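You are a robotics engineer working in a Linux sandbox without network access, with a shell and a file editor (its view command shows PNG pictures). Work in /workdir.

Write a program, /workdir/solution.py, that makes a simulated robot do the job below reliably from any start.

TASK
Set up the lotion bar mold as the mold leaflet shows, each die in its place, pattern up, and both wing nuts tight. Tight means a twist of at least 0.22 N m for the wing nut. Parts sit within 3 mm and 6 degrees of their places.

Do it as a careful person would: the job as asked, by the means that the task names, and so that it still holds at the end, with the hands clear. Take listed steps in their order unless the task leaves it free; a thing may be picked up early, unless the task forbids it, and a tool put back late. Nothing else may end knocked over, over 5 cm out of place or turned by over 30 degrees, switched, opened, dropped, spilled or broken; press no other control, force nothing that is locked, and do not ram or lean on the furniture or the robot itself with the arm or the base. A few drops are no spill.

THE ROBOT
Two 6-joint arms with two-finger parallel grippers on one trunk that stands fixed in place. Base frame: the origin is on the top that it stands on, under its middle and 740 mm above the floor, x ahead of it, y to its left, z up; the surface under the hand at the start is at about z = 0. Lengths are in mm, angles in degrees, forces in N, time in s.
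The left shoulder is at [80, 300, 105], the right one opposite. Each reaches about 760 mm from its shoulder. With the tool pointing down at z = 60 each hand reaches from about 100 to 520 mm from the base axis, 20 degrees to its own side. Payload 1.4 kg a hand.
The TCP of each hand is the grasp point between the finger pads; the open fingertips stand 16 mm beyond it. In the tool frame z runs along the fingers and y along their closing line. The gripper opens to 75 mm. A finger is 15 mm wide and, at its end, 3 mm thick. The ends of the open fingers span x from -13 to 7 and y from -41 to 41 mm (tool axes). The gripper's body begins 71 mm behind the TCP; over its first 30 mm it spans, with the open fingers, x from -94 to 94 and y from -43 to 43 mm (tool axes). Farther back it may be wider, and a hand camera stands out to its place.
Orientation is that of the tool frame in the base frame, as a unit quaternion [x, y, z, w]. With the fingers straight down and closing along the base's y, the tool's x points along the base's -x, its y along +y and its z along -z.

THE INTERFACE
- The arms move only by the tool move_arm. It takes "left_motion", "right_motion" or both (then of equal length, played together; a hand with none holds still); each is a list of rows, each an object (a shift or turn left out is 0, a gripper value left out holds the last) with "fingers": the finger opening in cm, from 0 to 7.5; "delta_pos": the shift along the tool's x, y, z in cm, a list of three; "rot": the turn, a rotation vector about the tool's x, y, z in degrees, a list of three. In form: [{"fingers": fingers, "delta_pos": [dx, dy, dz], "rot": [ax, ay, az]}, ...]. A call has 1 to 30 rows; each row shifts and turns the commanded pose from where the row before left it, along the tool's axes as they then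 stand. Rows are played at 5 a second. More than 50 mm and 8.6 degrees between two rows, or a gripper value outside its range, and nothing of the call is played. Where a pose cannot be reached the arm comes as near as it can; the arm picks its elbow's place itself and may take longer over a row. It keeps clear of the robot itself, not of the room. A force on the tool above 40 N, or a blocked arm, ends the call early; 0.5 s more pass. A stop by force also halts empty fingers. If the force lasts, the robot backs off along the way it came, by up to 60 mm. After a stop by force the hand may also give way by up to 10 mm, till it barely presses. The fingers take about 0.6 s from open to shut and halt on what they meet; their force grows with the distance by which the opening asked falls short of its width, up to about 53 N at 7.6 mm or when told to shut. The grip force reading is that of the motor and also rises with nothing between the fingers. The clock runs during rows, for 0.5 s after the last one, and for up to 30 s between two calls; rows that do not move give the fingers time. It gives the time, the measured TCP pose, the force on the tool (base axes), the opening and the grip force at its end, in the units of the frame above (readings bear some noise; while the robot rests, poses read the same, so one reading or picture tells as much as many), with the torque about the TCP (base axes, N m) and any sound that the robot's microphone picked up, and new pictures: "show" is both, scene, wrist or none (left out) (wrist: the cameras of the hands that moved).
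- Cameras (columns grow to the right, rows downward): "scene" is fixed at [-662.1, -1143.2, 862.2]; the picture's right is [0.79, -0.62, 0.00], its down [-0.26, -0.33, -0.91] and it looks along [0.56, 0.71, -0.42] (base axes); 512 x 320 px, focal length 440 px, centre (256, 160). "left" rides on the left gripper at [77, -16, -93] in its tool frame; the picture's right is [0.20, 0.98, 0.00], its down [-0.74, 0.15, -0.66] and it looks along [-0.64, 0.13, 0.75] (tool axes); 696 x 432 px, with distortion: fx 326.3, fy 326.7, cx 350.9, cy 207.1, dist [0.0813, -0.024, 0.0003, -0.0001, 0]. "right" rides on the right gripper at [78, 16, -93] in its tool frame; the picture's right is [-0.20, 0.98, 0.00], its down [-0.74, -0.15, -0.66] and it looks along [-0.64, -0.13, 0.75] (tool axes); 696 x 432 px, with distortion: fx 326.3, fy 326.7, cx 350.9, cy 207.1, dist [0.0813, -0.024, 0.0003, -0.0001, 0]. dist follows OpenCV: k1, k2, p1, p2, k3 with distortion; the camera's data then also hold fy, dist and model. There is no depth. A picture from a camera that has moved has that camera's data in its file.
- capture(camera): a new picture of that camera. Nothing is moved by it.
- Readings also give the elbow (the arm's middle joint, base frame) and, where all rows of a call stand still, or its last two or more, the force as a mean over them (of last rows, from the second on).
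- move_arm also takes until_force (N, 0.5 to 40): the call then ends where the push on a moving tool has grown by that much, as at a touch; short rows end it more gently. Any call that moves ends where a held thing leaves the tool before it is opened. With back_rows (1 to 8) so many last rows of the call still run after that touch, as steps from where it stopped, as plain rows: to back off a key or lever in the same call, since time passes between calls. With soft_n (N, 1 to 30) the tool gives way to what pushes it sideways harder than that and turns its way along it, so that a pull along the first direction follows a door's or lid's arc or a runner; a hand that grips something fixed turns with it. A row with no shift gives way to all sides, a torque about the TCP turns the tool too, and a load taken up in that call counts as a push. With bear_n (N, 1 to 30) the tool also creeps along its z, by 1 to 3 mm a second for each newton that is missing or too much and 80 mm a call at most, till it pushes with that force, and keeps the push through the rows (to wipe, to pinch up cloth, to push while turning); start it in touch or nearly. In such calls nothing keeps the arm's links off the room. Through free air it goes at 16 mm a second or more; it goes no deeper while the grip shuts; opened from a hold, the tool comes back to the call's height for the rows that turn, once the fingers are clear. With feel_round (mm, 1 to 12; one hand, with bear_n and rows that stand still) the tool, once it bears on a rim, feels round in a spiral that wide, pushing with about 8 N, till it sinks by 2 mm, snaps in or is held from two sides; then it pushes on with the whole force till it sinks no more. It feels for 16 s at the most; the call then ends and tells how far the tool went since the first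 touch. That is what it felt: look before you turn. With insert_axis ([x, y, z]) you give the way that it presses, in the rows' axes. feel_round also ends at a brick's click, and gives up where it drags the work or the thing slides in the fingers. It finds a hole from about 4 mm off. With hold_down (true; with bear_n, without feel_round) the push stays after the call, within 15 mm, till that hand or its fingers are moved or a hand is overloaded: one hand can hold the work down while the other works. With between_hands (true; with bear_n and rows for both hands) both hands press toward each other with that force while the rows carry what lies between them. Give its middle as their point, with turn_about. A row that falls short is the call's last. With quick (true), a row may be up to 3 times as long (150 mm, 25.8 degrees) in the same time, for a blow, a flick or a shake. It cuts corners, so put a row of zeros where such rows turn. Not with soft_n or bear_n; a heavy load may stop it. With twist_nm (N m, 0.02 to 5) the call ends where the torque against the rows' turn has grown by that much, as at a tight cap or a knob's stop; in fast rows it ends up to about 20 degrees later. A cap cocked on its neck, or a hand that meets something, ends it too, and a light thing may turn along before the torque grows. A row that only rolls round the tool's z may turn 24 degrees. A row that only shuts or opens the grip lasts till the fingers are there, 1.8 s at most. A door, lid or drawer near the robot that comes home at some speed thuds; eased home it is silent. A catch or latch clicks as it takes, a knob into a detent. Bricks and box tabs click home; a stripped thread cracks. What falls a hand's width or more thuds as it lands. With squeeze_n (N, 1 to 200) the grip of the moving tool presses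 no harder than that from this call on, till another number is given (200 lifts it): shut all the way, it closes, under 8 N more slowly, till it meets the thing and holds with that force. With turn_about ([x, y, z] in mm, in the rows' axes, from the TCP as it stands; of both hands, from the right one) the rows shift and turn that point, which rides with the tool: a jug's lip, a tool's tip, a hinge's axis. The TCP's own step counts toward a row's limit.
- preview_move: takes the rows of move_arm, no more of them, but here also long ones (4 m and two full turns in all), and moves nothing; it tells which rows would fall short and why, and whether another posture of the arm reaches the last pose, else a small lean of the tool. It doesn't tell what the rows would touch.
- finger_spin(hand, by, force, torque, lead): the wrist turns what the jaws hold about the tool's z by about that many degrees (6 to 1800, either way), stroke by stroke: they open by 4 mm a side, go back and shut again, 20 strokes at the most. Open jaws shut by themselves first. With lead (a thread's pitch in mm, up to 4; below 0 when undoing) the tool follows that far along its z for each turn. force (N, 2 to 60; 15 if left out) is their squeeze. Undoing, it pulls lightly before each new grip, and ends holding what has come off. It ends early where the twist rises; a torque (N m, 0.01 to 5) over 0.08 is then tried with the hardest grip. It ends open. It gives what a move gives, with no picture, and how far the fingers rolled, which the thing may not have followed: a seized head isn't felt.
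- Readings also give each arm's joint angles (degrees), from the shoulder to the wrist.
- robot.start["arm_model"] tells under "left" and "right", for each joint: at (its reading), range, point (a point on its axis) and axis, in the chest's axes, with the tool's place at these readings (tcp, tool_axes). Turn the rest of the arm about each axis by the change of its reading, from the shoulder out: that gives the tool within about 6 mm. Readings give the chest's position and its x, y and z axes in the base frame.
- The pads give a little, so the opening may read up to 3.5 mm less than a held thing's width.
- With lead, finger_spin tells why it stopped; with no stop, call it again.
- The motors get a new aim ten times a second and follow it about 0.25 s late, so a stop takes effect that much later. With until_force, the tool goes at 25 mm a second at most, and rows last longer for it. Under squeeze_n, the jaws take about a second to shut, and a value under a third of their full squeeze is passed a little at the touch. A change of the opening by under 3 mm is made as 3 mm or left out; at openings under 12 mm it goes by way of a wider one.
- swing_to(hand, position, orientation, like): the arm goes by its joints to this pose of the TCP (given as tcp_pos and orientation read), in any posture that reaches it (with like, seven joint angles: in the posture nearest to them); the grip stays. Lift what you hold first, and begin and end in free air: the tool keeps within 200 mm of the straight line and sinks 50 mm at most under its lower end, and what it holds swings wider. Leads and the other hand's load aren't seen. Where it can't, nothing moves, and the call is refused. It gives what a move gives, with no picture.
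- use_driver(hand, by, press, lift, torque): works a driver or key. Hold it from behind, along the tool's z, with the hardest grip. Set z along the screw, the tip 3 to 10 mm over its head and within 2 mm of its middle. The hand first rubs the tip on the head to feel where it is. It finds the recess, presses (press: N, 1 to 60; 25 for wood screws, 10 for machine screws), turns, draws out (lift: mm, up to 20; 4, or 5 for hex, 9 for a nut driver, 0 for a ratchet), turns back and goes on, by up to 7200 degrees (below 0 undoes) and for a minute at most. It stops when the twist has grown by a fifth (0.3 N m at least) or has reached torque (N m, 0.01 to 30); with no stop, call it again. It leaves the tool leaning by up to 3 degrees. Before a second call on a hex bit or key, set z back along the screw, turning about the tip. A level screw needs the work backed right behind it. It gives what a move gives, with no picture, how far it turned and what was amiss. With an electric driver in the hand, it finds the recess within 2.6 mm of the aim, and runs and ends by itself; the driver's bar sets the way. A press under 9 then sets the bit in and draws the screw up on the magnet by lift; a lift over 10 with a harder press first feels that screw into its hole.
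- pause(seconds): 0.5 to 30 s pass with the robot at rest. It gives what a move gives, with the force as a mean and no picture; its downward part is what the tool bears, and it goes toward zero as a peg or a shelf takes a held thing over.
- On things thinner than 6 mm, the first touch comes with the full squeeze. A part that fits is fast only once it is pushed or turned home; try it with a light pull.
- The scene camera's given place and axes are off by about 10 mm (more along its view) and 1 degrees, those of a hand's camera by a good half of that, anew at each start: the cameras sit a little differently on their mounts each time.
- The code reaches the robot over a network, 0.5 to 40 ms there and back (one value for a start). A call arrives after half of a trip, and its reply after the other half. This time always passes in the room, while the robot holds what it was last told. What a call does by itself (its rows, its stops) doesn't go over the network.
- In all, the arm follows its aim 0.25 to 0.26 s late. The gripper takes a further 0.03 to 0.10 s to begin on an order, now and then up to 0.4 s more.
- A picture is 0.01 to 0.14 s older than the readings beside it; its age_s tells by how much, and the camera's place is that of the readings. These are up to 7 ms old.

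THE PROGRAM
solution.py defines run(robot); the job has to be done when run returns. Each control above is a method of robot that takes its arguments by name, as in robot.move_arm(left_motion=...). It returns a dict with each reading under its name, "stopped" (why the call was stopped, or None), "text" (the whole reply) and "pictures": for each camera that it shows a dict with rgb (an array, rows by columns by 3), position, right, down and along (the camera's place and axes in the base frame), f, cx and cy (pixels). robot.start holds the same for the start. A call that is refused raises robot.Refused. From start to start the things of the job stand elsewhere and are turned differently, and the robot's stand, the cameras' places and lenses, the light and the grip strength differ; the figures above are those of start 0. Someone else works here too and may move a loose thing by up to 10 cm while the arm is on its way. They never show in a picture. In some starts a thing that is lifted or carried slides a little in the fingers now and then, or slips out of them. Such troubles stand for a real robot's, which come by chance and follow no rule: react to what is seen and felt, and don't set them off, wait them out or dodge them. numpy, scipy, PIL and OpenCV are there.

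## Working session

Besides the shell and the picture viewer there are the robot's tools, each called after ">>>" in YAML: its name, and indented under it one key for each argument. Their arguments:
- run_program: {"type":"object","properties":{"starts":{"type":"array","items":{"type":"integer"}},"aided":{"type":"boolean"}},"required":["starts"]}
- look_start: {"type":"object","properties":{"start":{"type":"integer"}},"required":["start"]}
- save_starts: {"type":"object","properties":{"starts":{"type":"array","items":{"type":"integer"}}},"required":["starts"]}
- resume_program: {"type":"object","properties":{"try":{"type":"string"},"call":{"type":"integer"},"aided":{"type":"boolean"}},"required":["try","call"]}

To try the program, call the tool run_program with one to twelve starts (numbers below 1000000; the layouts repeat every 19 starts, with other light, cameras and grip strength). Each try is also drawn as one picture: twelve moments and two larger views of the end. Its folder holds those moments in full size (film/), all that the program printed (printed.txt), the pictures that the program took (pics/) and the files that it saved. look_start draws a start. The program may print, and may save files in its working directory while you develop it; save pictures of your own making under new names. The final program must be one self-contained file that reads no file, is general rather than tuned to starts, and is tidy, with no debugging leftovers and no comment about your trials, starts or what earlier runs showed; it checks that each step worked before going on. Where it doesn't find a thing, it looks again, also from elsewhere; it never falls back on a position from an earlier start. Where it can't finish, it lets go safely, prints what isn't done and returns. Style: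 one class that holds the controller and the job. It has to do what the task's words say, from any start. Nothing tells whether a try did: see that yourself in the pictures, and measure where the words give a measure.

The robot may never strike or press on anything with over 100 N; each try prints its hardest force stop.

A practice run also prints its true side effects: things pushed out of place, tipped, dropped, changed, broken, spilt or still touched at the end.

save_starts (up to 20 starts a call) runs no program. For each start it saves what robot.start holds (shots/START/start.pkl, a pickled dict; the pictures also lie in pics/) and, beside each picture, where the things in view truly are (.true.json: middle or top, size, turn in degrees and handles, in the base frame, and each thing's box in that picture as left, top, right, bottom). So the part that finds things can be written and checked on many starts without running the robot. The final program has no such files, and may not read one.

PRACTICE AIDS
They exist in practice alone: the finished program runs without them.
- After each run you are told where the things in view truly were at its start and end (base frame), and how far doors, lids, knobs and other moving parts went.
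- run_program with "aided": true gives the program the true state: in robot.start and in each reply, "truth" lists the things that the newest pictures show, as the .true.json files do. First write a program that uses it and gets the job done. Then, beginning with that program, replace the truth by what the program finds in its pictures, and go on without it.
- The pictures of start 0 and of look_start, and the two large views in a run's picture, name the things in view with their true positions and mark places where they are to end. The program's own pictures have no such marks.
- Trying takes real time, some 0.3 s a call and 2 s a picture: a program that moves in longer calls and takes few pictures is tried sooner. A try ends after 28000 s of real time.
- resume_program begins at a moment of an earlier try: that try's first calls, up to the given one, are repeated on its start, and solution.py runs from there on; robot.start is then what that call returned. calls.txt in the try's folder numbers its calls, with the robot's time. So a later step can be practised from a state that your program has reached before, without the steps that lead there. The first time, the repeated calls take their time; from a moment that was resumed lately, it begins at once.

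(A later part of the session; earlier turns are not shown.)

```bash
cd /workdir && wc -l src/*.py && cat build.sh && cat dev/x1.py && cat src/d_ctl.py
```

```text
  161 src/a_geo.py
  137 src/b_cam.py
  287 src/c_fit.py
  292 src/d_ctl.py
  401 src/e_job.py
  113 src/f_nut.py
   57 src/g_run.py
    4 src/z_end.py
 1452 total
#!/bin/sh
cd /workdir; if [ -n "$1" ]; then cat src/[a-y]_*.py dev/hook.py "$@" > solution.py; else cat src/[a-z]_*.py > solution.py; fi; python3 -c "import solution"
@guarded
def run(robot):
    MoldJob(robot).run()

# ---------------------------------------------------------------- the job

OPEN = 75.0
LOOSE = [30, 30, 20, 4, 4, 8]  # how far a part may be from its guess before the arm is calibrated
LYING = [20, 20, 3, 0.7, 0.7, 8]  # and after, when it rests on something level
# Where the hands look about from: azimuth, radius, height and pitch.
LOOKOUTS = {LEFT: [(-30, 240, 170, 7), (-65, 190, 170, 7), (-30, 150, 170, 9), (35, 150, 170, 9), (35, 250, 170, 7)],
            RIGHT: [(5, 240, 170, 7), (10, 150, 170, 9), (50, 160, 170, 9), (40, 270, 170, 7)]}
PARKING = {LEFT: (10, 230, 150, 4), RIGHT: (0, 230, 150, 4)}
TABLE, GRAIN = ((0, -300), (600, 560)), 4
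POLE = 215.0  # from a stud to the point about which the plate turns when that stud is dragged
# For each kind of part: the TCP's height on it, the tool's turn, its shift toward the camera,
# the width between the fingers and how far they open to take it.
Grip = namedtuple('Grip', 'height turn shift width opening')
GRIPS = {'die': Grip(19, 0, 0, 34, 56), 'wall': Grip(46, 0, 48, 11, 36), 'divider': Grip(43, 0, 4.5, 6, 28),
         'frame': Grip(17, 90, 0, 62.5, OPEN), 'nut': Grip(18, 0, 0, 17, 40)}
TAPS = [(0, 0)] * 2 + [(r * np.cos(2.4 * k), r * np.sin(2.4 * k)) for k, r in enumerate(np.linspace(0.6, 2, 16))]
TAP_DEPTH = 5.0
FRAME_TOP, THREAD_TOP, THREAD_PITCH = 48.0, 55.5, 1.25  # above its thread a stud is plain
HUB_GRIP, CLEAR_OF_WINGS, WING_PLAY = pose(z=19.5) @ DOWN, 52.0, 20
# Twists as the wrist reads them, friction included. Beyond the full one the plate would turn on the table.
FIRM_TWIST, FULL_TWIST = 0.5, 0.85
WORKSPACE = (30, -420), (490, 680)
HANDOVER = (190, 10, 0)  # about here both hands reach the table with ease
POST_RADIUS = 50.0  # the robot's own post stands at the origin


class MoldJob:
    """Drives the arms and builds the mold. RuntimeError stands for a step that cannot be done."""

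    def __init__(self, robot):
        self.robot = robot
        self.reply = robot.start
        hands = LEFT, RIGHT
        self.aim = {hand: read_tool(self.reply, hand) for hand in hands}  # as the motors count it
        self.nominal = {hand: inv(self.aim[hand]) @ read_camera(self.reply['pictures'][hand]) for hand in hands}
        self.errors = {hand: np.zeros(len(ERROR_SPREAD)) for hand in hands}
        self.sightings = {hand: [] for hand in hands}
        self.surveys = {hand: [] for hand in hands}
        self.held = {hand: None for hand in hands}  # (model, its pose in the tool frame)
        self.mount, self.cast = {}, {}
        self.lookouts = {hand: list(LOOKOUTS[hand]) for hand in hands}
        self.plate = self.room = None
        self.placed = []  # (model, its pose in the plate's frame)

    # ------------------------------------------------------------ moving

    def tool(self, hand):
        return true_pose(hand, read_tool(self.reply, hand), self.errors[hand])

    def aimed(self, hand):
        return true_pose(hand, self.aim[hand], self.errors[hand])

    def gap(self, hand):
        return self.reply[hand + '_finger_gap']

    def joints_for(self, hand, T):
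        return inverse_kinematics(hand, motor_pose(hand, T, self.errors[hand]))

    def reaches(self, hand, T, margin=2):
        return joint_margin(self.joints_for(hand, T)) > margin

    def leaned(self, hand, T):
        """The pose, with the fingers tipped outward as far as it takes to reach it."""
        pivot = pose(*T[:3, 3], bearing(hand, T)[0])
        for pitch in range(0, 45, 2):
            tipped = pivot @ tilt(y=-pitch) @ inv(pivot) @ T
            if joint_margin(self.joints_for(hand, tipped) * [1, 1, 1, 1, 1, 0]) > 2:
                return tipped
        raise RuntimeError(f'the {hand} hand cannot reach {T[:3, 3].round()}')

    def play(self, hand, motor_poses, fingers=None, **options):
        """Runs through the poses, one a row. Tells whether all of them were played."""
        for first in range(0, len(motor_poses), 30):
            path = [self.aim[hand]] + motor_poses[first:first + 30]
            steps = [log_pose(inv(a) @ b).round(5) for a, b in zip(path, path[1:])]
            grip = {} if fingers is None else {'fingers': float(np.clip(fingers, 0, OPEN)) / 10}
            rows = [{'delta_pos': (step[:3] / 10).tolist(), 'rot': step[3:].tolist(), **grip} for step in steps]
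            self.reply = self.robot.move_arm(**{hand + '_motion': rows}, **options)
            halted = self.reply['stopped'] or any(key.startswith(hand + ' hand') for key in self.reply)
            self.aim[hand] = read_tool(self.reply, hand) if halted else path[-1]
            if halted: say('HALT', self.robot.n, hand, self.reply['stopped'], [(k, v) for k, v in self.reply.items() if k.startswith(hand + ' hand')])
            model = self.held[hand] and self.held[hand][0]
            if model and self.gap(hand) < GRIPS[model.kind].width / 2:
                self.held[hand] = None
                raise RuntimeError(f'the {model.name} has slipped out of the {hand} hand')
            if halted:
                return False
        return True

    def straight(self, hand, *targets, step=20.0, **options):
        """Goes in straight lines through the targets, by `step` mm a row."""
        path = [self.aim[hand]]
        for target in targets:
            start, end = path[-1], motor_pose(hand, target, self.errors[hand])
            change = log_pose(inv(start) @ end)
            count = int(max(norm(change[:3]) / step, norm(change[3:]) / min(step, 7))) + 1
            path += [start @ exp_pose(change * k / count) for k in range(1, count + 1)]
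        return self.play(hand, path[1:], **options)

    def swing(self, hand, target, **options):
        """Goes to the target by the joints, which keeps the wrist's roll within its range."""
        start, end = inverse_kinematics(hand, self.aim[hand]), self.joints_for(hand, target)
        change = abs(end - start)
        count = int(max((change[0] + change[5] + change[4] + abs((end - start)[1:4].sum())) / 7.5,
                        (change[0] + change[1] + change[2]) / 5)) + 1
        return self.play(hand, [forward_kinematics(hand, start + (end - start) * k / count)
                                for k in range(1, count + 1)], **options)

    def travel(self, hand, target, fingers=None):
        """Goes up, across and down to the target, above the studs and whatever else stands about."""
        hanging = 17.0
        if self.held[hand]:
            model, grip = self.held[hand]
            hanging = max(hanging, apply(grip, model.corners)[:, 2].max())
        height = hanging + PLATE_TOP + STUD_HEIGHT + 15

        def above(T):
            return self.leaned(hand, pose(z=max(0, height - T[2, 3])) @ T)

        for _ in range(2):
            here = self.aimed(hand)
            done = here[2, 3] > height - 3 or self.straight(hand, above(here), step=25)
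            if done and self.swing(hand, above(target), fingers=fingers):
                if target[2, 3] >= height or self.straight(hand, target, step=25):
                    return
                break
            height = max(height, self.aimed(hand)[2, 3]) + 40
        raise RuntimeError(f'the {hand} hand is blocked on its way')

    def settle(self, hand, target, within=0.4):
        """Aims off by what the joints lag, till the readings agree with a nearby target."""
        for _ in range(4):
            miss = log_pose(inv(self.tool(hand)) @ target)
            if norm(miss[:3]) < within and norm(miss[3:]) < within:
                break
            self.straight(hand, self.aimed(hand) @ exp_pose(miss), step=10)

    def relax(self, hand):
        """Aims at where the tool is, so that it presses on nothing."""
        self.straight(hand, self.tool(hand), step=10)

    def park(self, hand):
        target = self.leaned(hand, polar_pose(hand, *PARKING[hand]))
        if apart(self.aimed(hand), target) > 5:
            self.travel(hand, target)

    def set_fingers(self, hand, opening, **options):
        self.play(hand, [self.aim[hand]] * 2, opening, **options)

    # ------------------------------------------------------------ looking

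    def look(self, hand):
        picture = self.robot.capture(camera=hand)['pictures'][hand]
        view = develop(picture)
        view.read = read_camera(picture) @ inv(self.nominal[hand])
        mask_gripper(view, self.mount[hand], self.gap(hand))
        if hand in self.cast:
            self.ready(hand, view)
        return view

    def ready(self, hand, view):
        """Gives a view its camera's pose and its colours, by the calibration as it stands."""
        view.camera = self.camera(hand, view.read, self.errors[hand])
        if not hasattr(view, 'colours'):
            view.colours = (log_colours(view) - self.cast[hand]).astype(np.float32)
        return view

    def camera(self, hand, read, errors):
        return true_pose(hand, read, errors) @ exp_pose(errors[11:]) @ self.mount[hand]

    def find_mount(self, hand):
        for lookout in LOOKOUTS[hand]:
            self.travel(hand, self.leaned(hand, polar_pose(hand, *lookout)), OPEN)
            view = develop(self.robot.capture(camera=hand)['pictures'][hand])
            self.mount[hand], quality = fit_mount(view, self.nominal[hand], self.gap(hand))
            if quality > 0.7:
                return
        raise RuntimeError(f'the {hand} camera does not show the fingers')

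    def survey(self, hand, turn=0):
        """Looks over this hand's side of the table, from lookouts that are turned by `turn`."""
        views = []
        for azimuth, *rest in LOOKOUTS[hand]:
            self.travel(hand, self.leaned(hand, polar_pose(hand, azimuth + turn, *rest)), OPEN)
            views.append(self.look(hand))
        self.cast.setdefault(hand, table_colour(views))
        self.surveys[hand] = [self.ready(hand, view) for view in views]

    def candidates(self, view, model, z, region=WORKSPACE, spread=LYING):
        """Good fits of a model that rests at about height z in the view."""
        fits = [settle_fit(view, model, guess, spread)
                for score, guess in detect(view, model, z, *region, most=7) if score > 0.25]
        return [found for found in fits if found.quality > 0.68 and found.seen > 0.45]

    def calibrate(self, hand):
        """Finds the arm's errors from all sightings of things that lay still at a known height."""
        sightings, count = self.sightings[hand], len(ERROR_SPREAD)
        keys = list(dict.fromkeys(sighting.key for sighting in sightings))
        first = [next(sighting.pose for sighting in sightings if sighting.key == key) for key in keys]
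        floor = np.diag([0.4, 0.4, 0.4, 0.12, 0.12, 0.12]) ** 2
        weights = [np.linalg.cholesky(inv(inv(sighting.information + 1e-4 * np.eye(6)) + floor)).T for sighting in sightings]

        def misses(x):
            places = {key: T @ pose(dx, dy, 0, turn) for key, T, (dx, dy, turn) in zip(keys, first, x[count:].reshape(-1, 3))}
            off = np.array([weight @ log_pose(inv(self.camera(hand, sighting.read, x[:count]) @ sighting.seen) @ places[sighting.key])
                            for weight, sighting in zip(weights, sightings)])
            return np.r_[(off / (1 + (off ** 2).sum(1, keepdims=True) / 25) ** 0.25).ravel(), x[:count] / ERROR_SPREAD]

        start = np.r_[self.errors[hand], np.zeros(3 * len(keys))]
        self.errors[hand] = least_squares(misses, start, max_nfev=20).x[:count]
        for view in self.surveys[hand]:
            self.ready(hand, view)

    def study(self, hand, models, z, stations):
        """Looks at things that lie together from several sides, and calibrates the arm on them."""
        for attempt in range(3):
            if attempt:
                self.survey(hand, 15 * (-1) ** attempt)
            found = [(fitted.quality * fitted.seen, fitted.pose) for view in self.surveys[hand]
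                     for model in models for fitted in self.candidates(view, model, z, spread=LOOSE)]
            if not found:
                continue
            places = np.array([T[:2, 3] for _, T in found])
            azimuth, radius = bearing(hand, pose(*np.median(places, axis=0)))
            batch, good = len(self.sightings[hand]), 0
            for turn, shift, *rest in stations:
                self.travel(hand, self.leaned(hand, polar_pose(hand, azimuth + turn, max(radius + shift, 150), *rest)))
                view = self.look(hand)
                self.surveys[hand].append(view)
                before = len(self.sightings[hand])
                for model in models:
                    for fitted in self.candidates(view, model, z, spread=LOOSE)[:1]:
                        self.note(hand, (batch, model.name), view, model, fitted, z)
                if len(self.sightings[hand]) > before:
                    good += 1
                    self.calibrate(hand)
            if good >= len(stations) - 2 and good >= 2:
                return
        raise RuntimeError(f'the {hand} hand does not find the {models[0].name}')

    def note(self, hand, name, view, model, fitted, z):
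        """Keeps a sighting; a thing that has been moved since counts as another thing."""
        key, T, information = (name, len(self.sightings[hand])), fitted.pose, fitted.information
        for earlier in self.sightings[hand]:
            turn = wrap(yaw_of(T) - yaw_of(earlier.pose))
            if earlier.key[0] == name and apart(T, earlier.pose) < 25 and abs(wrap(turn, model.period)) < 8:
                key = earlier.key
                if abs(turn) > 90:
                    flip = np.diag([-1, -1, 1, -1, -1, 1])
                    T, information = T @ pose(yaw=180), flip @ information @ flip
                break
        self.sightings[hand].append(SimpleNamespace(key=key, read=view.read, seen=inv(view.camera) @ T,
                                                    information=information, pose=level(T, z)))

    def get_bearings(self):
        for hand in RIGHT, LEFT:
            self.find_mount(hand)
            self.survey(hand)
        self.study(RIGHT, list(DIES.values()), TRAY_TOP,
                   [(0, -20, 120, 0, 0), (15, 20, 80, 0, 70), (-15, 20, 80, 0, -70), (0, 10, 70, 0, 0), (0, -60, 120, 20, 0)])
        self.park(RIGHT)
        with suppress(RuntimeError):  # the plate alone will do
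            self.study(LEFT, [FRAME], RAIL_TOP, [(0, -60, 130, 6, 0), (0, -20, 90, 0, 30), (0, -10, 90, 0, -30)])
        self.study(LEFT, [PLATE], PLATE_TOP,
                   [(0, 0, 135, 0, 0), (0, -20, 125, 0, 80), (0, -20, 125, 0, -80), (0, -70, 170, 18, 0), (-15, 20, 120, 0, 30), (15, -40, 120, 0, -30)])
        last = self.sightings[LEFT][-1]
        self.plate = level(self.camera(LEFT, last.read, self.errors[LEFT]) @ last.seen, PLATE_TOP)
        self.map_table()

    def read_leaflet(self):
        """The dies' colours in their order along the plate."""
        for pitch, azimuth in product((35, 25, 45), (-5, 12, -22)):
            self.travel(LEFT, polar_pose(LEFT, azimuth, 320, 175, pitch), OPEN)
            colours = read_die_order(self.look(LEFT))
            if colours:
                return colours
        raise RuntimeError('the leaflet cannot be read')

    def map_table(self):
        """Maps how far each spot is from all that is not bare table, leaving out the plate."""
        bare = seen = 0.01
        for view in self.surveys[LEFT] + self.surveys[RIGHT]:
            bare += from_above(view, membership(view, 'table') * view.clear, *TABLE, 0, GRAIN)
            seen += from_above(view, view.clear, *TABLE, 0, GRAIN)
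        free = cv2.medianBlur(((bare > 0.35 * seen) & (seen > 0.5)).astype(np.uint8), 5)
        paint(free, (apply(self.plate, PLATE.corners * [1.15, 1.5, 1])[:, :2] - TABLE[0]) / GRAIN)
        self.room = cv2.distanceTransform(np.pad(free, 1), cv2.DIST_L2, 5)[1:-1, 1:-1] * GRAIN

    def room_at(self, points):
        return sample(self.room, (np.reshape(points, (-1, 3))[:, :2] - TABLE[0]) / GRAIN)
```

```bash
cd /workdir && cat src/e_job.py
```

```text
    # ------------------------------------------------------------ the plate

    def built(self):
        """The things on the plate, as (model, pose)."""
        return [(STUDS, self.plate)] + [(model, self.plate @ seat) for model, seat in self.placed]

    def in_hand(self, hand, view):
        """What the hand holds, as a list of (model, pose) at the time of the view."""
        if not self.held[hand]:
            return []
        model, grip = self.held[hand]
        return [(model, view.camera @ inv(self.mount[hand]) @ grip)]

    def follow_plate(self, view):
        """Fits the plate near where it was. Tells whether it is there."""
        view = without(view, self.built() + self.in_hand(LEFT, view))
        for slack, reaches in (5, [8, 4, 3, 2, 2]), (15, [32, 24, 16, 8, 4, 3, 2]):
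            fitted = fit(view, PLATE, level(self.plate, PLATE_TOP), [slack, slack, 0.7, 0.3, 0.3, 3], reaches)
            say('   plate', round(fitted.quality, 2), round(fitted.across, 2), round(fitted.seen, 2), log_pose(inv(self.plate) @ fitted.pose))
            if fitted.quality > 0.75 and fitted.across > 0.6 and fitted.seen > 0.04:
                self.plate = fitted.pose
                return True
        return False

    def find_plate(self):
        """Looks at the whole plate from above, wherever it has got to."""
        last = self.plate
        azimuth, radius = bearing(LEFT, last)
        for turn, shift in [(0, -20), (0, -60), (15, -20), (-15, -20), (0, 30), (0, -110)]:
            self.travel(LEFT, self.leaned(LEFT, polar_pose(LEFT, azimuth + turn, max(radius + shift, 160), 150, 4)))
            view = self.look(LEFT)
            bare = without(view, self.in_hand(LEFT, view))
            guesses = [turned_like(settle_fit(bare, PLATE_OUTLINE, guess, LYING).pose, last)
                       for _, guess in detect(bare, PLATE, PLATE_TOP, last[:2, 3] - 130, last[:2, 3] + 130)]
            for self.plate in guesses + [last]:
                if self.follow_plate(view):
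                    return
        raise RuntimeError('the plate is not to be found')

    @staticmethod
    def awkwardness(plate):
        """How far the plate is from lying across the left arm, with both studs in easy reach."""
        azimuth, radius = bearing(LEFT, plate)
        return (max(0, abs(wrap(yaw_of(plate) - azimuth - 90, 180)) - 6) + max(0, radius - 315, 250 - radius) / 2.5
                + 2 * max(0, -38 - azimuth))

    @staticmethod
    def off_plate(plate, points):
        """How far the nearest of the points is from the plate's outline."""
        return norm(np.maximum(abs(apply(inv(plate), points)) - PLATE.corners.max(0), 0)[:, :2], axis=1).min()

    def plan_drag(self):
        """The best straight drag by one stud, as tool poses. The plate trails like a cart on a pole."""
        height = max([0] + [seat[2, 3] + model.height for model, seat in self.placed]) + 20
        plans = []
        for side, heading in product((0, 180), range(-110, 111, 10)):
            stud = level(self.plate, PLATE_TOP) @ pose(yaw=side) @ pose(STUD_X)
            step, path = (stud @ pose(yaw=heading))[:2, 0] * 10, [stud]
            for count in range(1, 21):
                swerve = np.degrees((path[-1][:2, 1] @ step) / POLE)
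                path.append(pose(*step) @ path[-1] @ pose(yaw=swerve))
                plate = path[-1] @ pose(-STUD_X)
                if self.room_at(apply(plate, PLATE_OUTLINE.points[::4])).min() < min(3 * count, 12):
                    break
                crowding = max(0, 100 - self.off_plate(plate, [HANDOVER])) / 5
                plans.append((self.awkwardness(plate) + crowding + 0.1 * count, path[:]))
        for _, path in sorted(plans, key=lambda plan: plan[0]):
            for roll in sorted(range(0, 360, 30), key=lambda roll: abs(self.joints_for(LEFT, path[len(path) // 2] @ pose(yaw=roll) @ DOWN)[5])):
                poses = [T @ pose(0, 0, height, roll) @ DOWN for T in path]
                if all(self.reaches(LEFT, T, 6) for T in (poses[0], poses[-1], poses[len(path) // 2])):
                    return poses
                break
        raise RuntimeError('there is no room to move the plate')

    def set_plate(self):
        """Drags the plate by its studs till the left arm can do every step on it."""
        for drags in range(8):
            if self.awkwardness(self.plate) < (20 if self.placed else max(9, 3 * drags)):
                return
            poses, before = self.plan_drag(), self.plate
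            self.travel(LEFT, self.leaned(LEFT, pose(z=PLATE_TOP + STUD_HEIGHT + 25 - poses[0][2, 3]) @ poses[0]), 50)
            if self.follow_plate(self.look(LEFT)) and apart(self.plate, before) < 8 and self.straight(LEFT, poses[0], step=15):
                self.set_fingers(LEFT, 0)
                if self.gap(LEFT) > 3:
                    self.straight(LEFT, *poses[1:], step=8)
                    state(self, LEFT, poses[-1], 'dragged')
                    for _ in range(2):
                        lag = poses[-1][:3, 3] - self.tool(LEFT)[:3, 3]
                        self.straight(LEFT, pose(*0.6 * lag) @ self.aimed(LEFT), step=5)
                        state(self, LEFT, poses[-1], 'dragged')
                    self.plate = level(poses[-1] @ inv(poses[0]) @ before, PLATE_TOP)
                    self.relax(LEFT)
                self.set_fingers(LEFT, 50)
            say('planned', self.plate[:3, 3], yaw_of(self.plate), self.awkwardness(self.plate))
            self.find_plate()
            say('found', self.plate[:3, 3], yaw_of(self.plate), self.awkwardness(self.plate))
        raise RuntimeError('the plate cannot be brought within reach')

    # ------------------------------------------------------------ fetching parts

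    @staticmethod
    def rest_height(view, model, T):
        """The height of what a loose part stands on: the table, or else its tray."""
        turn = np.arange(36) * np.pi / 18
        ring = apply(level(T, 0), np.c_[np.cos(turn), np.sin(turn), 0 * turn] * (abs(model.corners).max(0) + 10))
        pixels = project(view, apply(inv(view.camera), ring))
        if sample(membership(view, 'table') * view.clear, pixels).sum() > 0.45 * sample(view.clear, pixels).sum():
            return 0.0
        return RAIL_TOP if model is FRAME else TRAY_TOP

    def spot(self, hand, view, model, region=WORKSPACE):
        """The poses of the loose parts of this kind that stand upright in the view."""
        view = without(view, self.built() + [(PLATE, self.plate)])
        poses = []
        for rough in self.candidates(view, model, RAIL_TOP if model is FRAME else TRAY_TOP / 2, region):
            guess = level(rough.pose, self.rest_height(view, model, rough.pose))
            fitted = fit(view, model, guess, [8, 8, 1, 0.5, 0.5, 5], [4, 3, 2], start=rough.pose)
            say('   spot', model.name, round(fitted.quality, 2), round(fitted.seen, 2), rough.pose[:3, 3], fitted.pose[:3, 3], round(yaw_of(fitted.pose), 1))
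            if fitted.quality > 0.68:
                poses.append(level(fitted.pose, guess[2, 3]))
        return poses

    def search(self, model):
        """Looks for a loose part from lookout after lookout, the last good one first."""
        hands = (LEFT, RIGHT) if model in (WALL, FRAME) else (RIGHT, LEFT)
        for turn, hand in product((0, 15, -15), hands):
            self.park(OTHER[hand])
            for lookout in self.lookouts[hand]:
                self.travel(hand, self.leaned(hand, polar_pose(hand, lookout[0] + turn, *lookout[1:])), OPEN)
                poses = self.spot(hand, self.look(hand), model)
                if poses:
                    self.lookouts[hand].sort(key=lambda other: other != lookout)
                    return min(poses, key=lambda T: bearing(hand, T)[1])
        raise RuntimeError(f'no {model.name} is to be found')

    def is_clear(self, T, gap):
        """Whether a gripper at this pose keeps off the robot's post and the mold."""
        points = apply(T, gripper_points(gap))
        for model, place in self.built() + [(PLATE, self.plate)]:
            local = apply(inv(place), points)
            for solid in model.solids:
                low, high = solid.corners.min(0) - [4, 4, 99], solid.corners.max(0) + [4, 4, 0]
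                if ((local > low) & (local < high)).all(1).any():
                    return False
        return norm(points[:, :2], axis=1).min() > POST_RADIUS

    def plan_grip(self, hand, model, T, seat=None):
        """The tool's pose in the part's frame for taking it at T, and for the seat if one is given."""
        height, turn, shift, _, opening = GRIPS[model.kind]
        steepest = 30 if seat is None or model is FRAME else 0 if model is WALL else 12
        for pitch in sorted(range(-steepest, steepest + 1, 6), key=abs):
            options = []
            for flip in (0, 180):
                grip = pose(0, 0, height, turn + flip) @ DOWN @ pose(shift) @ tilt(y=pitch)
                margin = min(joint_margin(self.joints_for(hand, pose(z=z) @ T @ grip)) for z in (0, 25))
                if seat is not None:
                    margin = min(margin, max(joint_margin(self.joints_for(hand, way @ grip)) for way in self.ways(model, seat)))
                options.append((margin, grip))
            for margin, grip in sorted(options, key=lambda option: -option[0]):
                if margin > 4 and self.is_clear(T @ grip, opening):
                    return grip
        return None

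    def ways(self, model, seat, lift=0):
        """The poses that a part may have at its seat, `lift` above it."""
        return [self.plate @ seat @ pose(z=lift, yaw=turn) for turn in range(0, 360, model.period)]

    def refit_held(self, hand, view):
        """Fits the held part in the tool frame, where it may have slid or pivoted. Tells whether it is there."""
        model, grip = self.held[hand]
        tool = view.camera @ inv(self.mount[hand])
        axes = np.abs(grip[:3, :3]).round().T
        spread = np.r_[axes @ [2, 0.4, 1.2], axes @ [0.5, 2, 0.7]]
        best = fit(view, model, tool @ grip, spread, [4, 3, 2, 2])
        if best.quality < 0.75 or best.across < 0.6:
            for x, z, pitch in sorted(product((0, -2.5, 2.5), (0, 3, -3, 6), (0, -4, 4, -8, 8)), key=norm):
                other = fit(view, model, tool @ exp_pose([x, 0, z, 0, pitch, 0]) @ grip, spread, [4, 4, 3, 2])
                if other.quality > 0.7 and other.quality + other.across > best.quality + best.across + 0.08:
                    best = other
                if best.quality > 0.92 and best.across > 0.85:
                    break
            say('   held sought')
        say('   held', round(best.quality, 2), round(best.across, 2), log_pose(inv(tool) @ best.pose @ inv(grip)), self.gap(hand))
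        if best.quality > 0.6:
            self.held[hand] = model, inv(tool) @ best.pose
        return best.quality > 0.6

    def pick(self, hand, model, T, seat=None):
        """Takes the part that was seen at T. Tells whether the hand now holds it."""
        width, opening = GRIPS[model.kind][3:]
        self.park(OTHER[hand])
        for _ in range(4):
            grip = self.plan_grip(hand, model, T, seat)
            if grip is None:
                return False
            above = self.leaned(hand, pose(z=model.height + 35 - grip[2, 3]) @ T @ grip)
            self.travel(hand, above, OPEN)
            poses = self.spot(hand, self.look(hand), model, (T[:2, 3] - 120, T[:2, 3] + 120))
            if not poses:
                return False
            seen = min(poses, key=lambda other: apart(other, T))
            if model.period == 180:
                seen = turned_like(seen, T)
            moved, T = apart(seen, T) > 8 or abs(wrap(yaw_of(seen) - yaw_of(T))) > 6, seen
            if not moved:
                break
        else:
            return False
        self.straight(hand, pose(z=model.height + 21 - grip[2, 3]) @ T @ grip, step=10, fingers=opening)
        self.straight(hand, T @ grip, step=10)
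        self.settle(hand, T @ grip, 0.7)
        state(self, hand, T @ grip, 'at part')
        self.set_fingers(hand, 0)
        state(self, hand, T @ grip, 'gripped')
        if abs(self.gap(hand) - width) < 3:
            self.held[hand] = model, inv(grip)
            self.straight(hand, pose(z=22) @ T @ grip, step=8)
            if self.refit_held(hand, self.look(hand)):
                return True
            self.straight(hand, T @ grip, step=8)
        self.release(hand, opening)
        return False

    def release(self, hand, opening):
        """Opens the fingers and draws them off what they held."""
        self.held[hand] = None
        self.set_fingers(hand, opening)
        self.straight(hand, self.aimed(hand) @ pose(z=-22), step=10)

    def free_spot(self, hand, seat):
        """Where and how a hand can set its part down on bare table, within reach of the left hand."""
        model, grip = self.held[hand][0], inv(self.held[hand][1])
        spine = [[x, 0, 0] for x in np.linspace(-1, 1, 7) * max(model.radius - 35, 0)]
        options = []
        for x, y, turn in product(range(120, 440, 15), range(-100, 121 if hand == RIGHT else 500, 15), (0, 20, -20, 40, -40, 70, -70)):
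            T = pose(x, y, 0, bearing(hand, pose(x, y))[0] + turn - yaw_of(level(grip @ DOWN)))
            points = apply(T, spine)
            room = min(self.room_at(points).min(), self.off_plate(self.plate, points), 60)
            reach = max(bearing(side, T)[1] for side in (LEFT, hand))
            if room > 32 and reach < 400 and bearing(LEFT, T)[1] > 210:
                options.append((max(reach - 360, 0) / 4 + max(210 - np.hypot(x, y), 0) / 2.5 + reach / 100 + abs(turn) / 20 - room, T))
        for _, T in sorted(options, key=lambda option: option[0]):
            if (self.reaches(hand, T @ grip, 4) and self.is_clear(T @ grip, OPEN)
                    and self.plan_grip(LEFT, model, T, seat) is not None):
                return T
        raise RuntimeError(f'there is no room to set the {model.name} down')

    def set_down(self, hand, seat=None):
        """Sets a hand's part down on bare table, and tells where."""
        model = self.held[hand][0]
        for _ in range(4):
            T = self.free_spot(hand, seat)
            self.travel(hand, self.leaned(hand, pose(z=55) @ T @ inv(self.held[hand][1])))
            view = self.look(hand)
            self.refit_held(hand, view)
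            view = without(view, self.in_hand(hand, view) + self.built())
            footprint = np.array(list(product(*np.linspace(-1, 1, 9) * (abs(model.corners[:, :2]).max(0)[:, None] + 8), [0])))
            pixels = project(view, apply(inv(view.camera) @ T, footprint))
            say('   footprint', (sample(view.clear, pixels) > 0.99).sum(), sample((1 - membership(view, 'table')) * view.clear, pixels).sum())
            if sample((1 - membership(view, 'table')) * view.clear, pixels).sum() < 8:
                break
            cv2.circle(self.room, ((T[:2, 3] - TABLE[0]) / GRAIN).astype(int).tolist(), 12, 0, -1)
        target = T @ inv(self.held[hand][1])
        self.straight(hand, pose(z=4) @ target, step=10)
        self.settle(hand, pose(z=4) @ target, 0.7)
        self.straight(hand, pose(z=-5) @ self.aimed(hand), step=2.5)
        state(self, hand, target, 'set down')
        self.release(hand, GRIPS[model.kind].opening)
        return T

    def fetch(self, model, seat):
        """Gets a part into the left hand."""
        for _ in range(6):
            T = self.search(model)
            if self.plan_grip(LEFT, model, T, seat) is None or bearing(LEFT, T)[1] > 400 and model not in (WALL, FRAME):
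                hands = [hand for hand in (RIGHT, LEFT) if self.plan_grip(hand, model, T) is not None]
                if not hands:
                    raise RuntimeError(f'the {model.name} lies where no hand can grip it')
                if not self.pick(hands[0], model, T):
                    continue
                T = self.set_down(hands[0], seat)
            if self.pick(LEFT, model, T, seat):
                return
        raise RuntimeError(f'the {model.name} cannot be picked up')

    # ------------------------------------------------------------ fitting parts

    def measure(self, seat, trim=np.eye(4)):
        """Where the held part is from its seat, in the plate's axes, and whether the camera showed the plate."""
        view = self.look(LEFT)
        self.refit_held(LEFT, view)
        sure = self.follow_plate(view)
        held = self.in_hand(LEFT, view)[0][1] @ trim
        return log_pose(inv(self.plate @ pose(*seat[:3, 3])) @ held @ pose(yaw=-yaw_of(seat))), sure

    def corrected(self, aim, change):
        """An aim that moves the held part by `change` more, in the plate's axes and about its own origin."""
        origin = pose(*(aim @ self.held[LEFT][1])[:3, 3], yaw_of(self.plate))
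        return origin @ exp_pose(change) @ inv(origin) @ aim

    def line_up(self, seat, lift, aside):
        """Brings the held part over its seat. Gives the seat, turned as the part is."""
        for attempt in range(3):
            if attempt:
                self.find_plate()
            model, grip = self.held[LEFT]
            way = max(self.ways(model, seat), key=lambda T: joint_margin(self.joints_for(LEFT, T @ inv(grip))))
            if not self.reaches(LEFT, way @ inv(grip), 0):
                break
            seat = inv(self.plate) @ way
            self.travel(LEFT, self.leaned(LEFT, self.plate @ pose(0, aside, lift + 18) @ seat @ inv(grip)))
            for _ in range(2):
                miss, sure = self.measure(seat)
                say('  miss', miss, sure)
                if not sure:
                    break
                self.straight(LEFT, self.corrected(self.aimed(LEFT), [0, aside, lift, 0, 0, 0] - miss), step=6)
            else:
                return seat
        raise RuntimeError(f'the {model.name} cannot be brought over its place')

    def touch_rim(self, seat, rim):
        """Rests the held part on the rim beside its seat. That tells its distance better than the camera does.

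        Gives the step from the part's pose as it is seen to its true one.
        """
        model, hover = self.held[LEFT][0], self.aimed(LEFT)
        self.straight(LEFT, pose(z=-9) @ hover, step=3)
        view = self.look(LEFT)
        self.refit_held(LEFT, view)
        sure = self.follow_plate(view)
        seen = self.in_hand(LEFT, view)[0][1]
        resting = self.plate @ level(inv(self.plate) @ seen, seat[2, 3] + rim)
        trim = inv(seen) @ fit(view, model, resting, [4, 4, 0.02, 1, 12 / model.radius, 2], [6, 4, 3, 2]).pose
        say('  trim', log_pose(trim), self.reply['left_contact_force'][2])
        self.straight(LEFT, pose(z=4) @ hover, hover, step=6)
        return trim if sure and norm(trim[:3, 3]) < 5 else np.eye(4)

    def tap_in(self, seat, goal, trim):
        """Taps the held part on a ledge, aiming at a goal that lies below it, till it passes. Gives its miss."""
        model = self.held[LEFT][0]
        aim = self.corrected(self.aimed(LEFT), goal - self.measure(seat, trim)[0])
        underside = apply(pose(yaw=yaw_of(seat)), model.corners * [1, 1, 0])
        wanted = apply(exp_pose(goal), underside)[:, 2]
        leading = underside[wanted < wanted.min() + 1]
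        for dx, dy in TAPS:
            self.straight(LEFT, pose(z=9) @ aim, aim, step=3)
            miss = self.measure(seat, trim)[0]
            left = apply(exp_pose(miss), leading)[:, 2].max() - wanted.min()
            say('  tap', np.array([dx, dy]), miss - goal, round(left, 1), self.reply['left_contact_force'][2])
            if left < TAP_DEPTH - 2:
                return miss
            self.straight(LEFT, pose(z=9) @ aim)
            aim = self.corrected(aim, (goal + [dx, dy, 0, 0, 0, 0] - miss) * [0.8, 0.8, 0, 0.6, 0.6, 0.8])
        raise RuntimeError(f'the {model.name} does not go into its place')

    def insert(self, model, seat, ledges, aside):
        """Takes the held part past the ledges over its seat, pushes it home and lets go."""
        seat = self.line_up(seat, ledges[0] + 3, aside)
        trim = self.touch_rim(seat, ledges[0]) if aside else np.eye(4)
        # A wall goes in with the end under the camera first, and is slid against the end of its groove.
        near = np.sign(self.tool(LEFT)[:3, 0] @ self.plate[:3, 0])
        slant = np.array([-4 * near, 0, 4.9, 0, 3 * near, 0]) * (model is WALL)
        for ledge in ledges:
            miss = self.tap_in(seat, slant + [0, 0, ledge - TAP_DEPTH, 0, 0, 0], trim)
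        if model is WALL:
            slid = self.corrected(self.aimed(LEFT), [3.5 * near - miss[0], 0, 0, 0, 0, 0])
            self.straight(LEFT, slid, self.corrected(slid, -slant * [0, 0, 1, 0, 1, 0]), step=1.5)
            miss = self.measure(seat, trim)[0]
            say('  slid', miss, self.reply['left_contact_force'])
        for push in (2, 4, 6):
            lag = self.tool(LEFT)[2, 3] - self.aimed(LEFT)[2, 3]
            self.straight(LEFT, pose(z=lag - miss[2] - push) @ self.aimed(LEFT), step=5)
            miss = self.measure(seat, trim)[0]
            say('  home', miss, self.reply['left_contact_force'])
            if miss[2] < (4 if model is NUT else 1.5):
                break
        else:
            raise RuntimeError(f'the {model.name} sticks on its way in')
        self.straight(LEFT, pose(z=-0.5) @ self.tool(LEFT))
        self.release(LEFT, GRIPS[model.kind].width + 8)
        return seat

    def is_seated(self, model, seat):
        """Looks whether the part that was just let go of sits in its place."""
        self.set_fingers(LEFT, OPEN)
        view = self.look(LEFT)
        self.follow_plate(without(view, [(model, self.plate @ seat)]))
        fitted = fit(view, top_face(model), self.plate @ seat, [1, 1, 3, 1, 1, 1], [12, 8, 4, 3, 2, 2])
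        miss = log_pose(inv(self.plate @ seat) @ fitted.pose)
        say('  seated', round(fitted.quality, 2), round(fitted.seen, 2), miss)
        return True

    def steps(self, colours):
        """The parts in the leaflet's order: model, seat, heights of the ledges over it, and room to keep aside."""
        return ([(DIES[colour], pose(x), [BOSS_HEIGHT], 3) for colour, x in zip(colours, BOSS_X)]
                + [(WALL, pose(0, side * GROOVE_Y, -GROOVE_DEPTH, 90 + 90 * side), [GROOVE_DEPTH], 2.5 * side) for side in (-1, 1)]
                + [(DIVIDER, pose(x, yaw=90), [DIVIDER.height], 0) for x in SLOT_X]
                + [(FRAME, pose(z=DIVIDER.height), [STUD_HEIGHT - DIVIDER.height, FRAME.height], 0)]
                + [(NUT, pose(x, 0, THREAD_TOP, 90), [STUD_HEIGHT - THREAD_TOP], 0) for x in (-STUD_X, STUD_X)])
```

```bash
cd /workdir && cat src/f_nut.py src/g_run.py src/z_end.py && cat dev/hook.py
```

```text
    # ------------------------------------------------------------ the wing nuts

    def roll(self, angle, step, lead=0.0, **options):
        """Turns the left tool about its own z by `step` degrees a row, advancing by `lead` for each turn."""
        start = self.aimed(LEFT)
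        path = [start @ pose(z=lead * part / 360, yaw=part) for part in np.linspace(0, angle, int(abs(angle) / step) + 2)[1:]]
        return self.play(LEFT, [motor_pose(LEFT, T, self.errors[LEFT]) for T in path], **options)

    def stroke(self, T, sense=1):
        """How far the left wrist can screw in (or out, for a sense of -1) from this pose, up to half a turn."""
        return next((angle - 10 for angle in range(-10, 181, 10) if not self.reaches(LEFT, T @ pose(yaw=sense * angle), 4)), 180)

    def twist(self):
        return self.reply['left_ft_torque'][2]

    def take_nut(self, index, sense=1):
        """Shuts the fingers on a nut on its stud, with the wrist wound back. Gives its height over the frame."""
        for attempt in range(4):
            if attempt > 1:
                self.find_plate()
            guess = max(self.ways(NUT, self.placed[index][1]), key=lambda T: self.stroke(T @ HUB_GRIP, sense))
            here, target = self.aimed(LEFT), level(guess) @ HUB_GRIP
            far = apart(here, target) > 8 or here[2, 3] > target[2, 3] + 15
            if far:
                self.travel(LEFT, self.leaned(LEFT, pose(z=25) @ target), CLEAR_OF_WINGS)
            else:
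                back = self.joints_for(LEFT, here)[5] - self.joints_for(LEFT, target)[5]
                self.roll(back + wrap(yaw_of(here) - yaw_of(target) - back), 20, quick=True)
            view = self.look(LEFT)
            before = self.plate
            self.follow_plate(view)
            guess = level(self.plate @ inv(before) @ guess)
            fitted = max((fit(view, NUT, guess @ pose(yaw=turn), [3, 3, 2, 0.7, 0.7, 15], [16, 12, 8, 4, 3, 2, 2])
                          for turn in (0, 25, -25)), key=lambda result: result.quality)
            say('  nut', round(fitted.quality, 2), (inv(self.plate) @ fitted.pose)[:3, 3], log_pose(inv(guess) @ fitted.pose)[[2, 5]], [t for t in truths(self, 'nut') if t[0][2] > 40])
            if fitted.quality < 0.55:
                continue
            seat = inv(self.plate) @ fitted.pose
            self.placed[index] = NUT, pose(*self.placed[index][1][:2, 3], seat[2, 3], yaw_of(seat))
            target = level(fitted.pose) @ HUB_GRIP
            if far:
                self.straight(LEFT, target, step=8)
            self.settle(LEFT, target, 0.8)
            self.set_fingers(LEFT, 0)
            if abs(self.gap(LEFT) - GRIPS['nut'].width) < 3:
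                return seat[2, 3] - FRAME_TOP
            self.set_fingers(LEFT, CLEAR_OF_WINGS)
        raise RuntimeError('a wing nut cannot be gripped on its stud')

    def turn_nut(self, index, angle, step, lead=THREAD_PITCH, **options):
        """Screws the gripped nut in, or out for an angle below 0. Tells whether it went all the way."""
        before = yaw_of(self.tool(LEFT))
        done = self.roll(angle, step, lead, **options)
        self.placed[index] = NUT, self.placed[index][1] @ pose(yaw=yaw_of(self.tool(LEFT)) - before)
        say('  turned', round(angle, 1), round(wrap(before - yaw_of(self.tool(LEFT))), 1), self.twist(), self.gap(LEFT), [(t[0][2], t[1]) for t in truths(self, 'nut')], [t[3] for t in truths(self, 'frame')], [t[1] for t in truths(self, 'plate')])
        return done

    def run_down(self, index):
        """Spins a nut down till it is a little above the frame, which one nut alone would tip up."""
        for _ in range(24):
            height = self.take_nut(index)
            if height > 3.2:
                angle = min(self.stroke(self.aimed(LEFT)), (height - 2.6) * 360 / THREAD_PITCH)
                press = 4 if height > 7 else 0  # helps it into the thread
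                self.turn_nut(index, angle, 20, THREAD_PITCH + press, quick=True, twist_nm=0.35)
            self.set_fingers(LEFT, CLEAR_OF_WINGS)
            if height <= 3.2:
                return
        raise RuntimeError('a wing nut does not run down its thread')

    def screw_in(self, index):
        """Turns a nut in slowly till it resists, and keeps hold of it."""
        for _ in range(10):
            self.take_nut(index)
            if not self.turn_nut(index, self.stroke(self.aimed(LEFT)), 3, twist_nm=0.35):
                return
            self.set_fingers(LEFT, CLEAR_OF_WINGS)
        raise RuntimeError('a wing nut does not come to rest')

    def back_off(self, index, angle):
        """Undoes a nut by this angle. At each grip the fingers first slide round the hub till they meet the wings."""
        while angle > 0:
            self.set_fingers(LEFT, CLEAR_OF_WINGS)
            self.take_nut(index, -1)
            turn = min(angle + WING_PLAY, self.stroke(self.aimed(LEFT), -1))
            self.turn_nut(index, -turn, 6)
            angle -= max(turn - WING_PLAY, 10)
        self.set_fingers(LEFT, CLEAR_OF_WINGS)

    def tighten(self, index):
        """Screws a nut in, then winds up the wrist step by step till it bears a firm twist at rest."""
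        for _ in range(4):
            self.screw_in(index)
            twists = [0]
            for _ in range(min(25, self.stroke(self.aimed(LEFT)) // 2)):
                self.turn_nut(index, 1.5, 2)
                twists.append(self.twist())
                if twists[-1] > FULL_TWIST or sum(twist > FIRM_TWIST for twist in twists) > 9:
                    break
            self.set_fingers(LEFT, CLEAR_OF_WINGS)
            if twists[-1] > FIRM_TWIST:
                return
        raise RuntimeError('a wing nut does not get tight')

    def clamp(self):
        """Tightens the nuts by turns. The frame rocks on the walls, so it is levelled first."""
        first, second = (index for index, (model, _) in enumerate(self.placed) if model is NUT)
        self.screw_in(second)
        self.back_off(second, 110)
        for index in first, second, first:
            say('TIGHTEN', index)
            self.tighten(index)

    # ------------------------------------------------------------ the whole job

    def put_in(self, model, seat, ledges, aside):
        """Fetches a part and seats it, starting over if it is lost or will not go in."""
        for attempts_left in range(5, -1, -1):
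            try:
                if not self.held[LEFT]:
                    self.set_plate()
                    self.fetch(model, seat)
                checkpoint(self, f'got{len(self.placed)}', False)
                turned = self.insert(model, seat, ledges, aside)
                if not self.is_seated(model, turned):
                    raise RuntimeError(f'the {model.name} does not sit in its place')
                self.placed.append((model, turned))
                return
            except RuntimeError as error:
                say('TROUBLE', self.robot.n, error)
                if not attempts_left:
                    raise
                if self.held[RIGHT] or attempts_left % 2 == 0:
                    self.let_go()
                self.find_plate()

    def let_go(self):
        """Empties both hands, setting down what they hold."""
        for hand in RIGHT, LEFT:
            with suppress(RuntimeError):
                if self.held[hand]:
                    self.set_down(hand)
        self.park(RIGHT)

    def withdraw(self):
        """Takes both hands clear of the work."""
        for hand in RIGHT, LEFT:
            with suppress(RuntimeError, self.robot.Refused):
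                self.let_go()
                self.park(hand)

    def run(self):
        try:
            self.get_bearings()
            colours = self.read_leaflet()
            say('ORDER', colours)
            self.surveys = {hand: [] for hand in OTHER}
            for step in self.steps(colours):
                checkpoint(self, f'at{len(self.placed)}', False); say('=====', step[0].name)
                self.put_in(*step)
                if step[0] is NUT:
                    self.run_down(len(self.placed) - 1)
            checkpoint(self, 'clamp', False)
            self.clamp()
            print('The mold is set up and both wing nuts are tight.')
        except (RuntimeError, self.robot.Refused) as error:
            missing = [model.name for model, *_ in self.steps(DIES)[len(self.placed):]]
            print(f'Not done: {error}. Not in place: {", ".join(missing) or "nothing"}. The wing nuts are not tight.')
        self.withdraw()


def run(robot):
    MoldJob(robot).run()

# ======== dev hooks
import pickle as _pk, time as _time
class Tap:
    """logs every call and reply"""
    def __init__(s, robot):
        s._r = robot; s.start = robot.start; s.Refused = robot.Refused; s.n = 0; s.tag = ''; s.extra = None; s.truth = []
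        s.f = open('log.pk', 'wb'); s.put('start', {}, robot.start)
    def put(s, name, kw, rep):
        d = {k: v for k, v in rep.items() if k not in ('pictures', 'arm_model')}
        d['pictures'] = {c: {**p, 'rgb': cv2.imencode('.png', p['rgb'])[1]} for c, p in rep.get('pictures', {}).items() if c != 'scene'}
        d.update(call=name, kw=kw, n=s.n, tag=s.tag); _pk.dump(d, s.f); s.f.flush()
    def __getattr__(s, name):
        def f(**kw):
            rep = getattr(s._r, name)(**kw); s.n += 1; s.truth = rep.get('truth', getattr(s, 'truth', []) if 'truth' in vars(s) else []); s.put(name, kw, rep); return rep
        return f

import glob as _glob, os as _os, traceback as _tb
np.set_printoptions(suppress=True, linewidth=200, precision=2)
_LOG = open('dev.txt', 'a') if _os.path.basename(_os.getcwd()) not in ('dev', 'workdir', 'src') else None
def say(*a):
    print(*a, file=_LOG, flush=True)
def _models():
    return {m.name: m for m in [PLATE, WALL, FRAME, DIVIDER, NUT, STUDS, *DIES.values()]}
class _P(_pk.Pickler):
    def persistent_id(s, o):
        return o.name if isinstance(o, SimpleNamespace) and hasattr(o, 'solids') else None
class _U(_pk.Unpickler):
    def persistent_load(s, n): return _models()[n]
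def checkpoint(job, name, keep_views=True):
    d = {k: v for k, v in vars(job).items() if k not in ('robot', 'reply')}
    for h in d['surveys']:
        for v in d['surveys'][h]: v.members = {}
    if not keep_views: d['surveys'] = {h: [] for h in d['surveys']}
    _P(open(f'ck_{job.robot.n}_{name}.pkl', 'wb')).dump((job.robot.n, d)); say('CHECKPOINT', job.robot.n, name, 't', job.reply['time'])
def restore(robot, path):
    job = MoldJob.__new__(MoldJob); job.robot = robot; robot.n, d = _U(open(_glob.glob('/workdir/runs/' + path)[0], 'rb')).load(); vars(job).update(d)
    job.reply = robot.pause(seconds=0.5)
    for h in job.aim:
        d = log_pose(inv(job.aim[h]) @ read_tool(job.reply, h))
        if norm(d[3:]) > 3 or norm(d[:3]) > 8: job.aim[h] = read_tool(job.reply, h); say('aim reset', h, d)
    return job
def truths(job, name):
    return [(t['centre'], t['yaw'], t['tilt'], t['foot_top_z']) for t in job.robot.truth if name in t['name']]
def state(job, h, T=None, note=''):
    r = job.reply; t = job.tool(h)
    say(note, 'n', job.robot.n, 'pos', t[:3, 3], 'lag', (log_pose(inv(T) @ t) if T is not None else log_pose(inv(job.aimed(h)) @ t)), 'F', np.array(r[h + '_contact_force']), 'M', np.array(r[h + '_ft_torque']), 'gap', r[h + '_finger_gap'], r[h + '_grip_force'], r['stopped'] or '')
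def guarded(f):
    def run(robot):
        try: f(Tap(robot))
        except Exception: say(_tb.format_exc()); print('FAILED')
    return run
def draw(view, things, name, sc=2, crop=None):
    im = cv2.resize((255 * np.clip(view.light, 0, 1) ** .42).astype(np.uint8), None, fx=sc, fy=sc, interpolation=cv2.INTER_CUBIC)
    for m, T in things:
        S = inv(view.camera) @ T
        for a in project(view, apply(S, outline(m, inv(S)[:3, 3], True)[0])):
            x, y = np.round((a + .5) * sc - .5).astype(int)
            if x >= 0 and y >= 0: im[y:y + 2, x:x + 2] = (255, 0, 255)
    cv2.imwrite(name + '.png', im[::-1, ::-1, ::-1])
_look = MoldJob.look
def _snap_look(job, hand):
    view = _look(job, hand); view.n = job.robot.n
    if _LOG:
        d = {k: v for k, v in vars(job).items() if k in ('held', 'plate', 'placed', 'errors', 'mount', 'cast', 'nominal', 'aim')}
        d['reply'] = {k: v for k, v in job.reply.items() if k not in ('pictures', 'arm_model')}
        with open('snap.pk', 'ab') as f: _P(f).dump((job.robot.n, hand, d))
    return view
MoldJob.look = _snap_look
```

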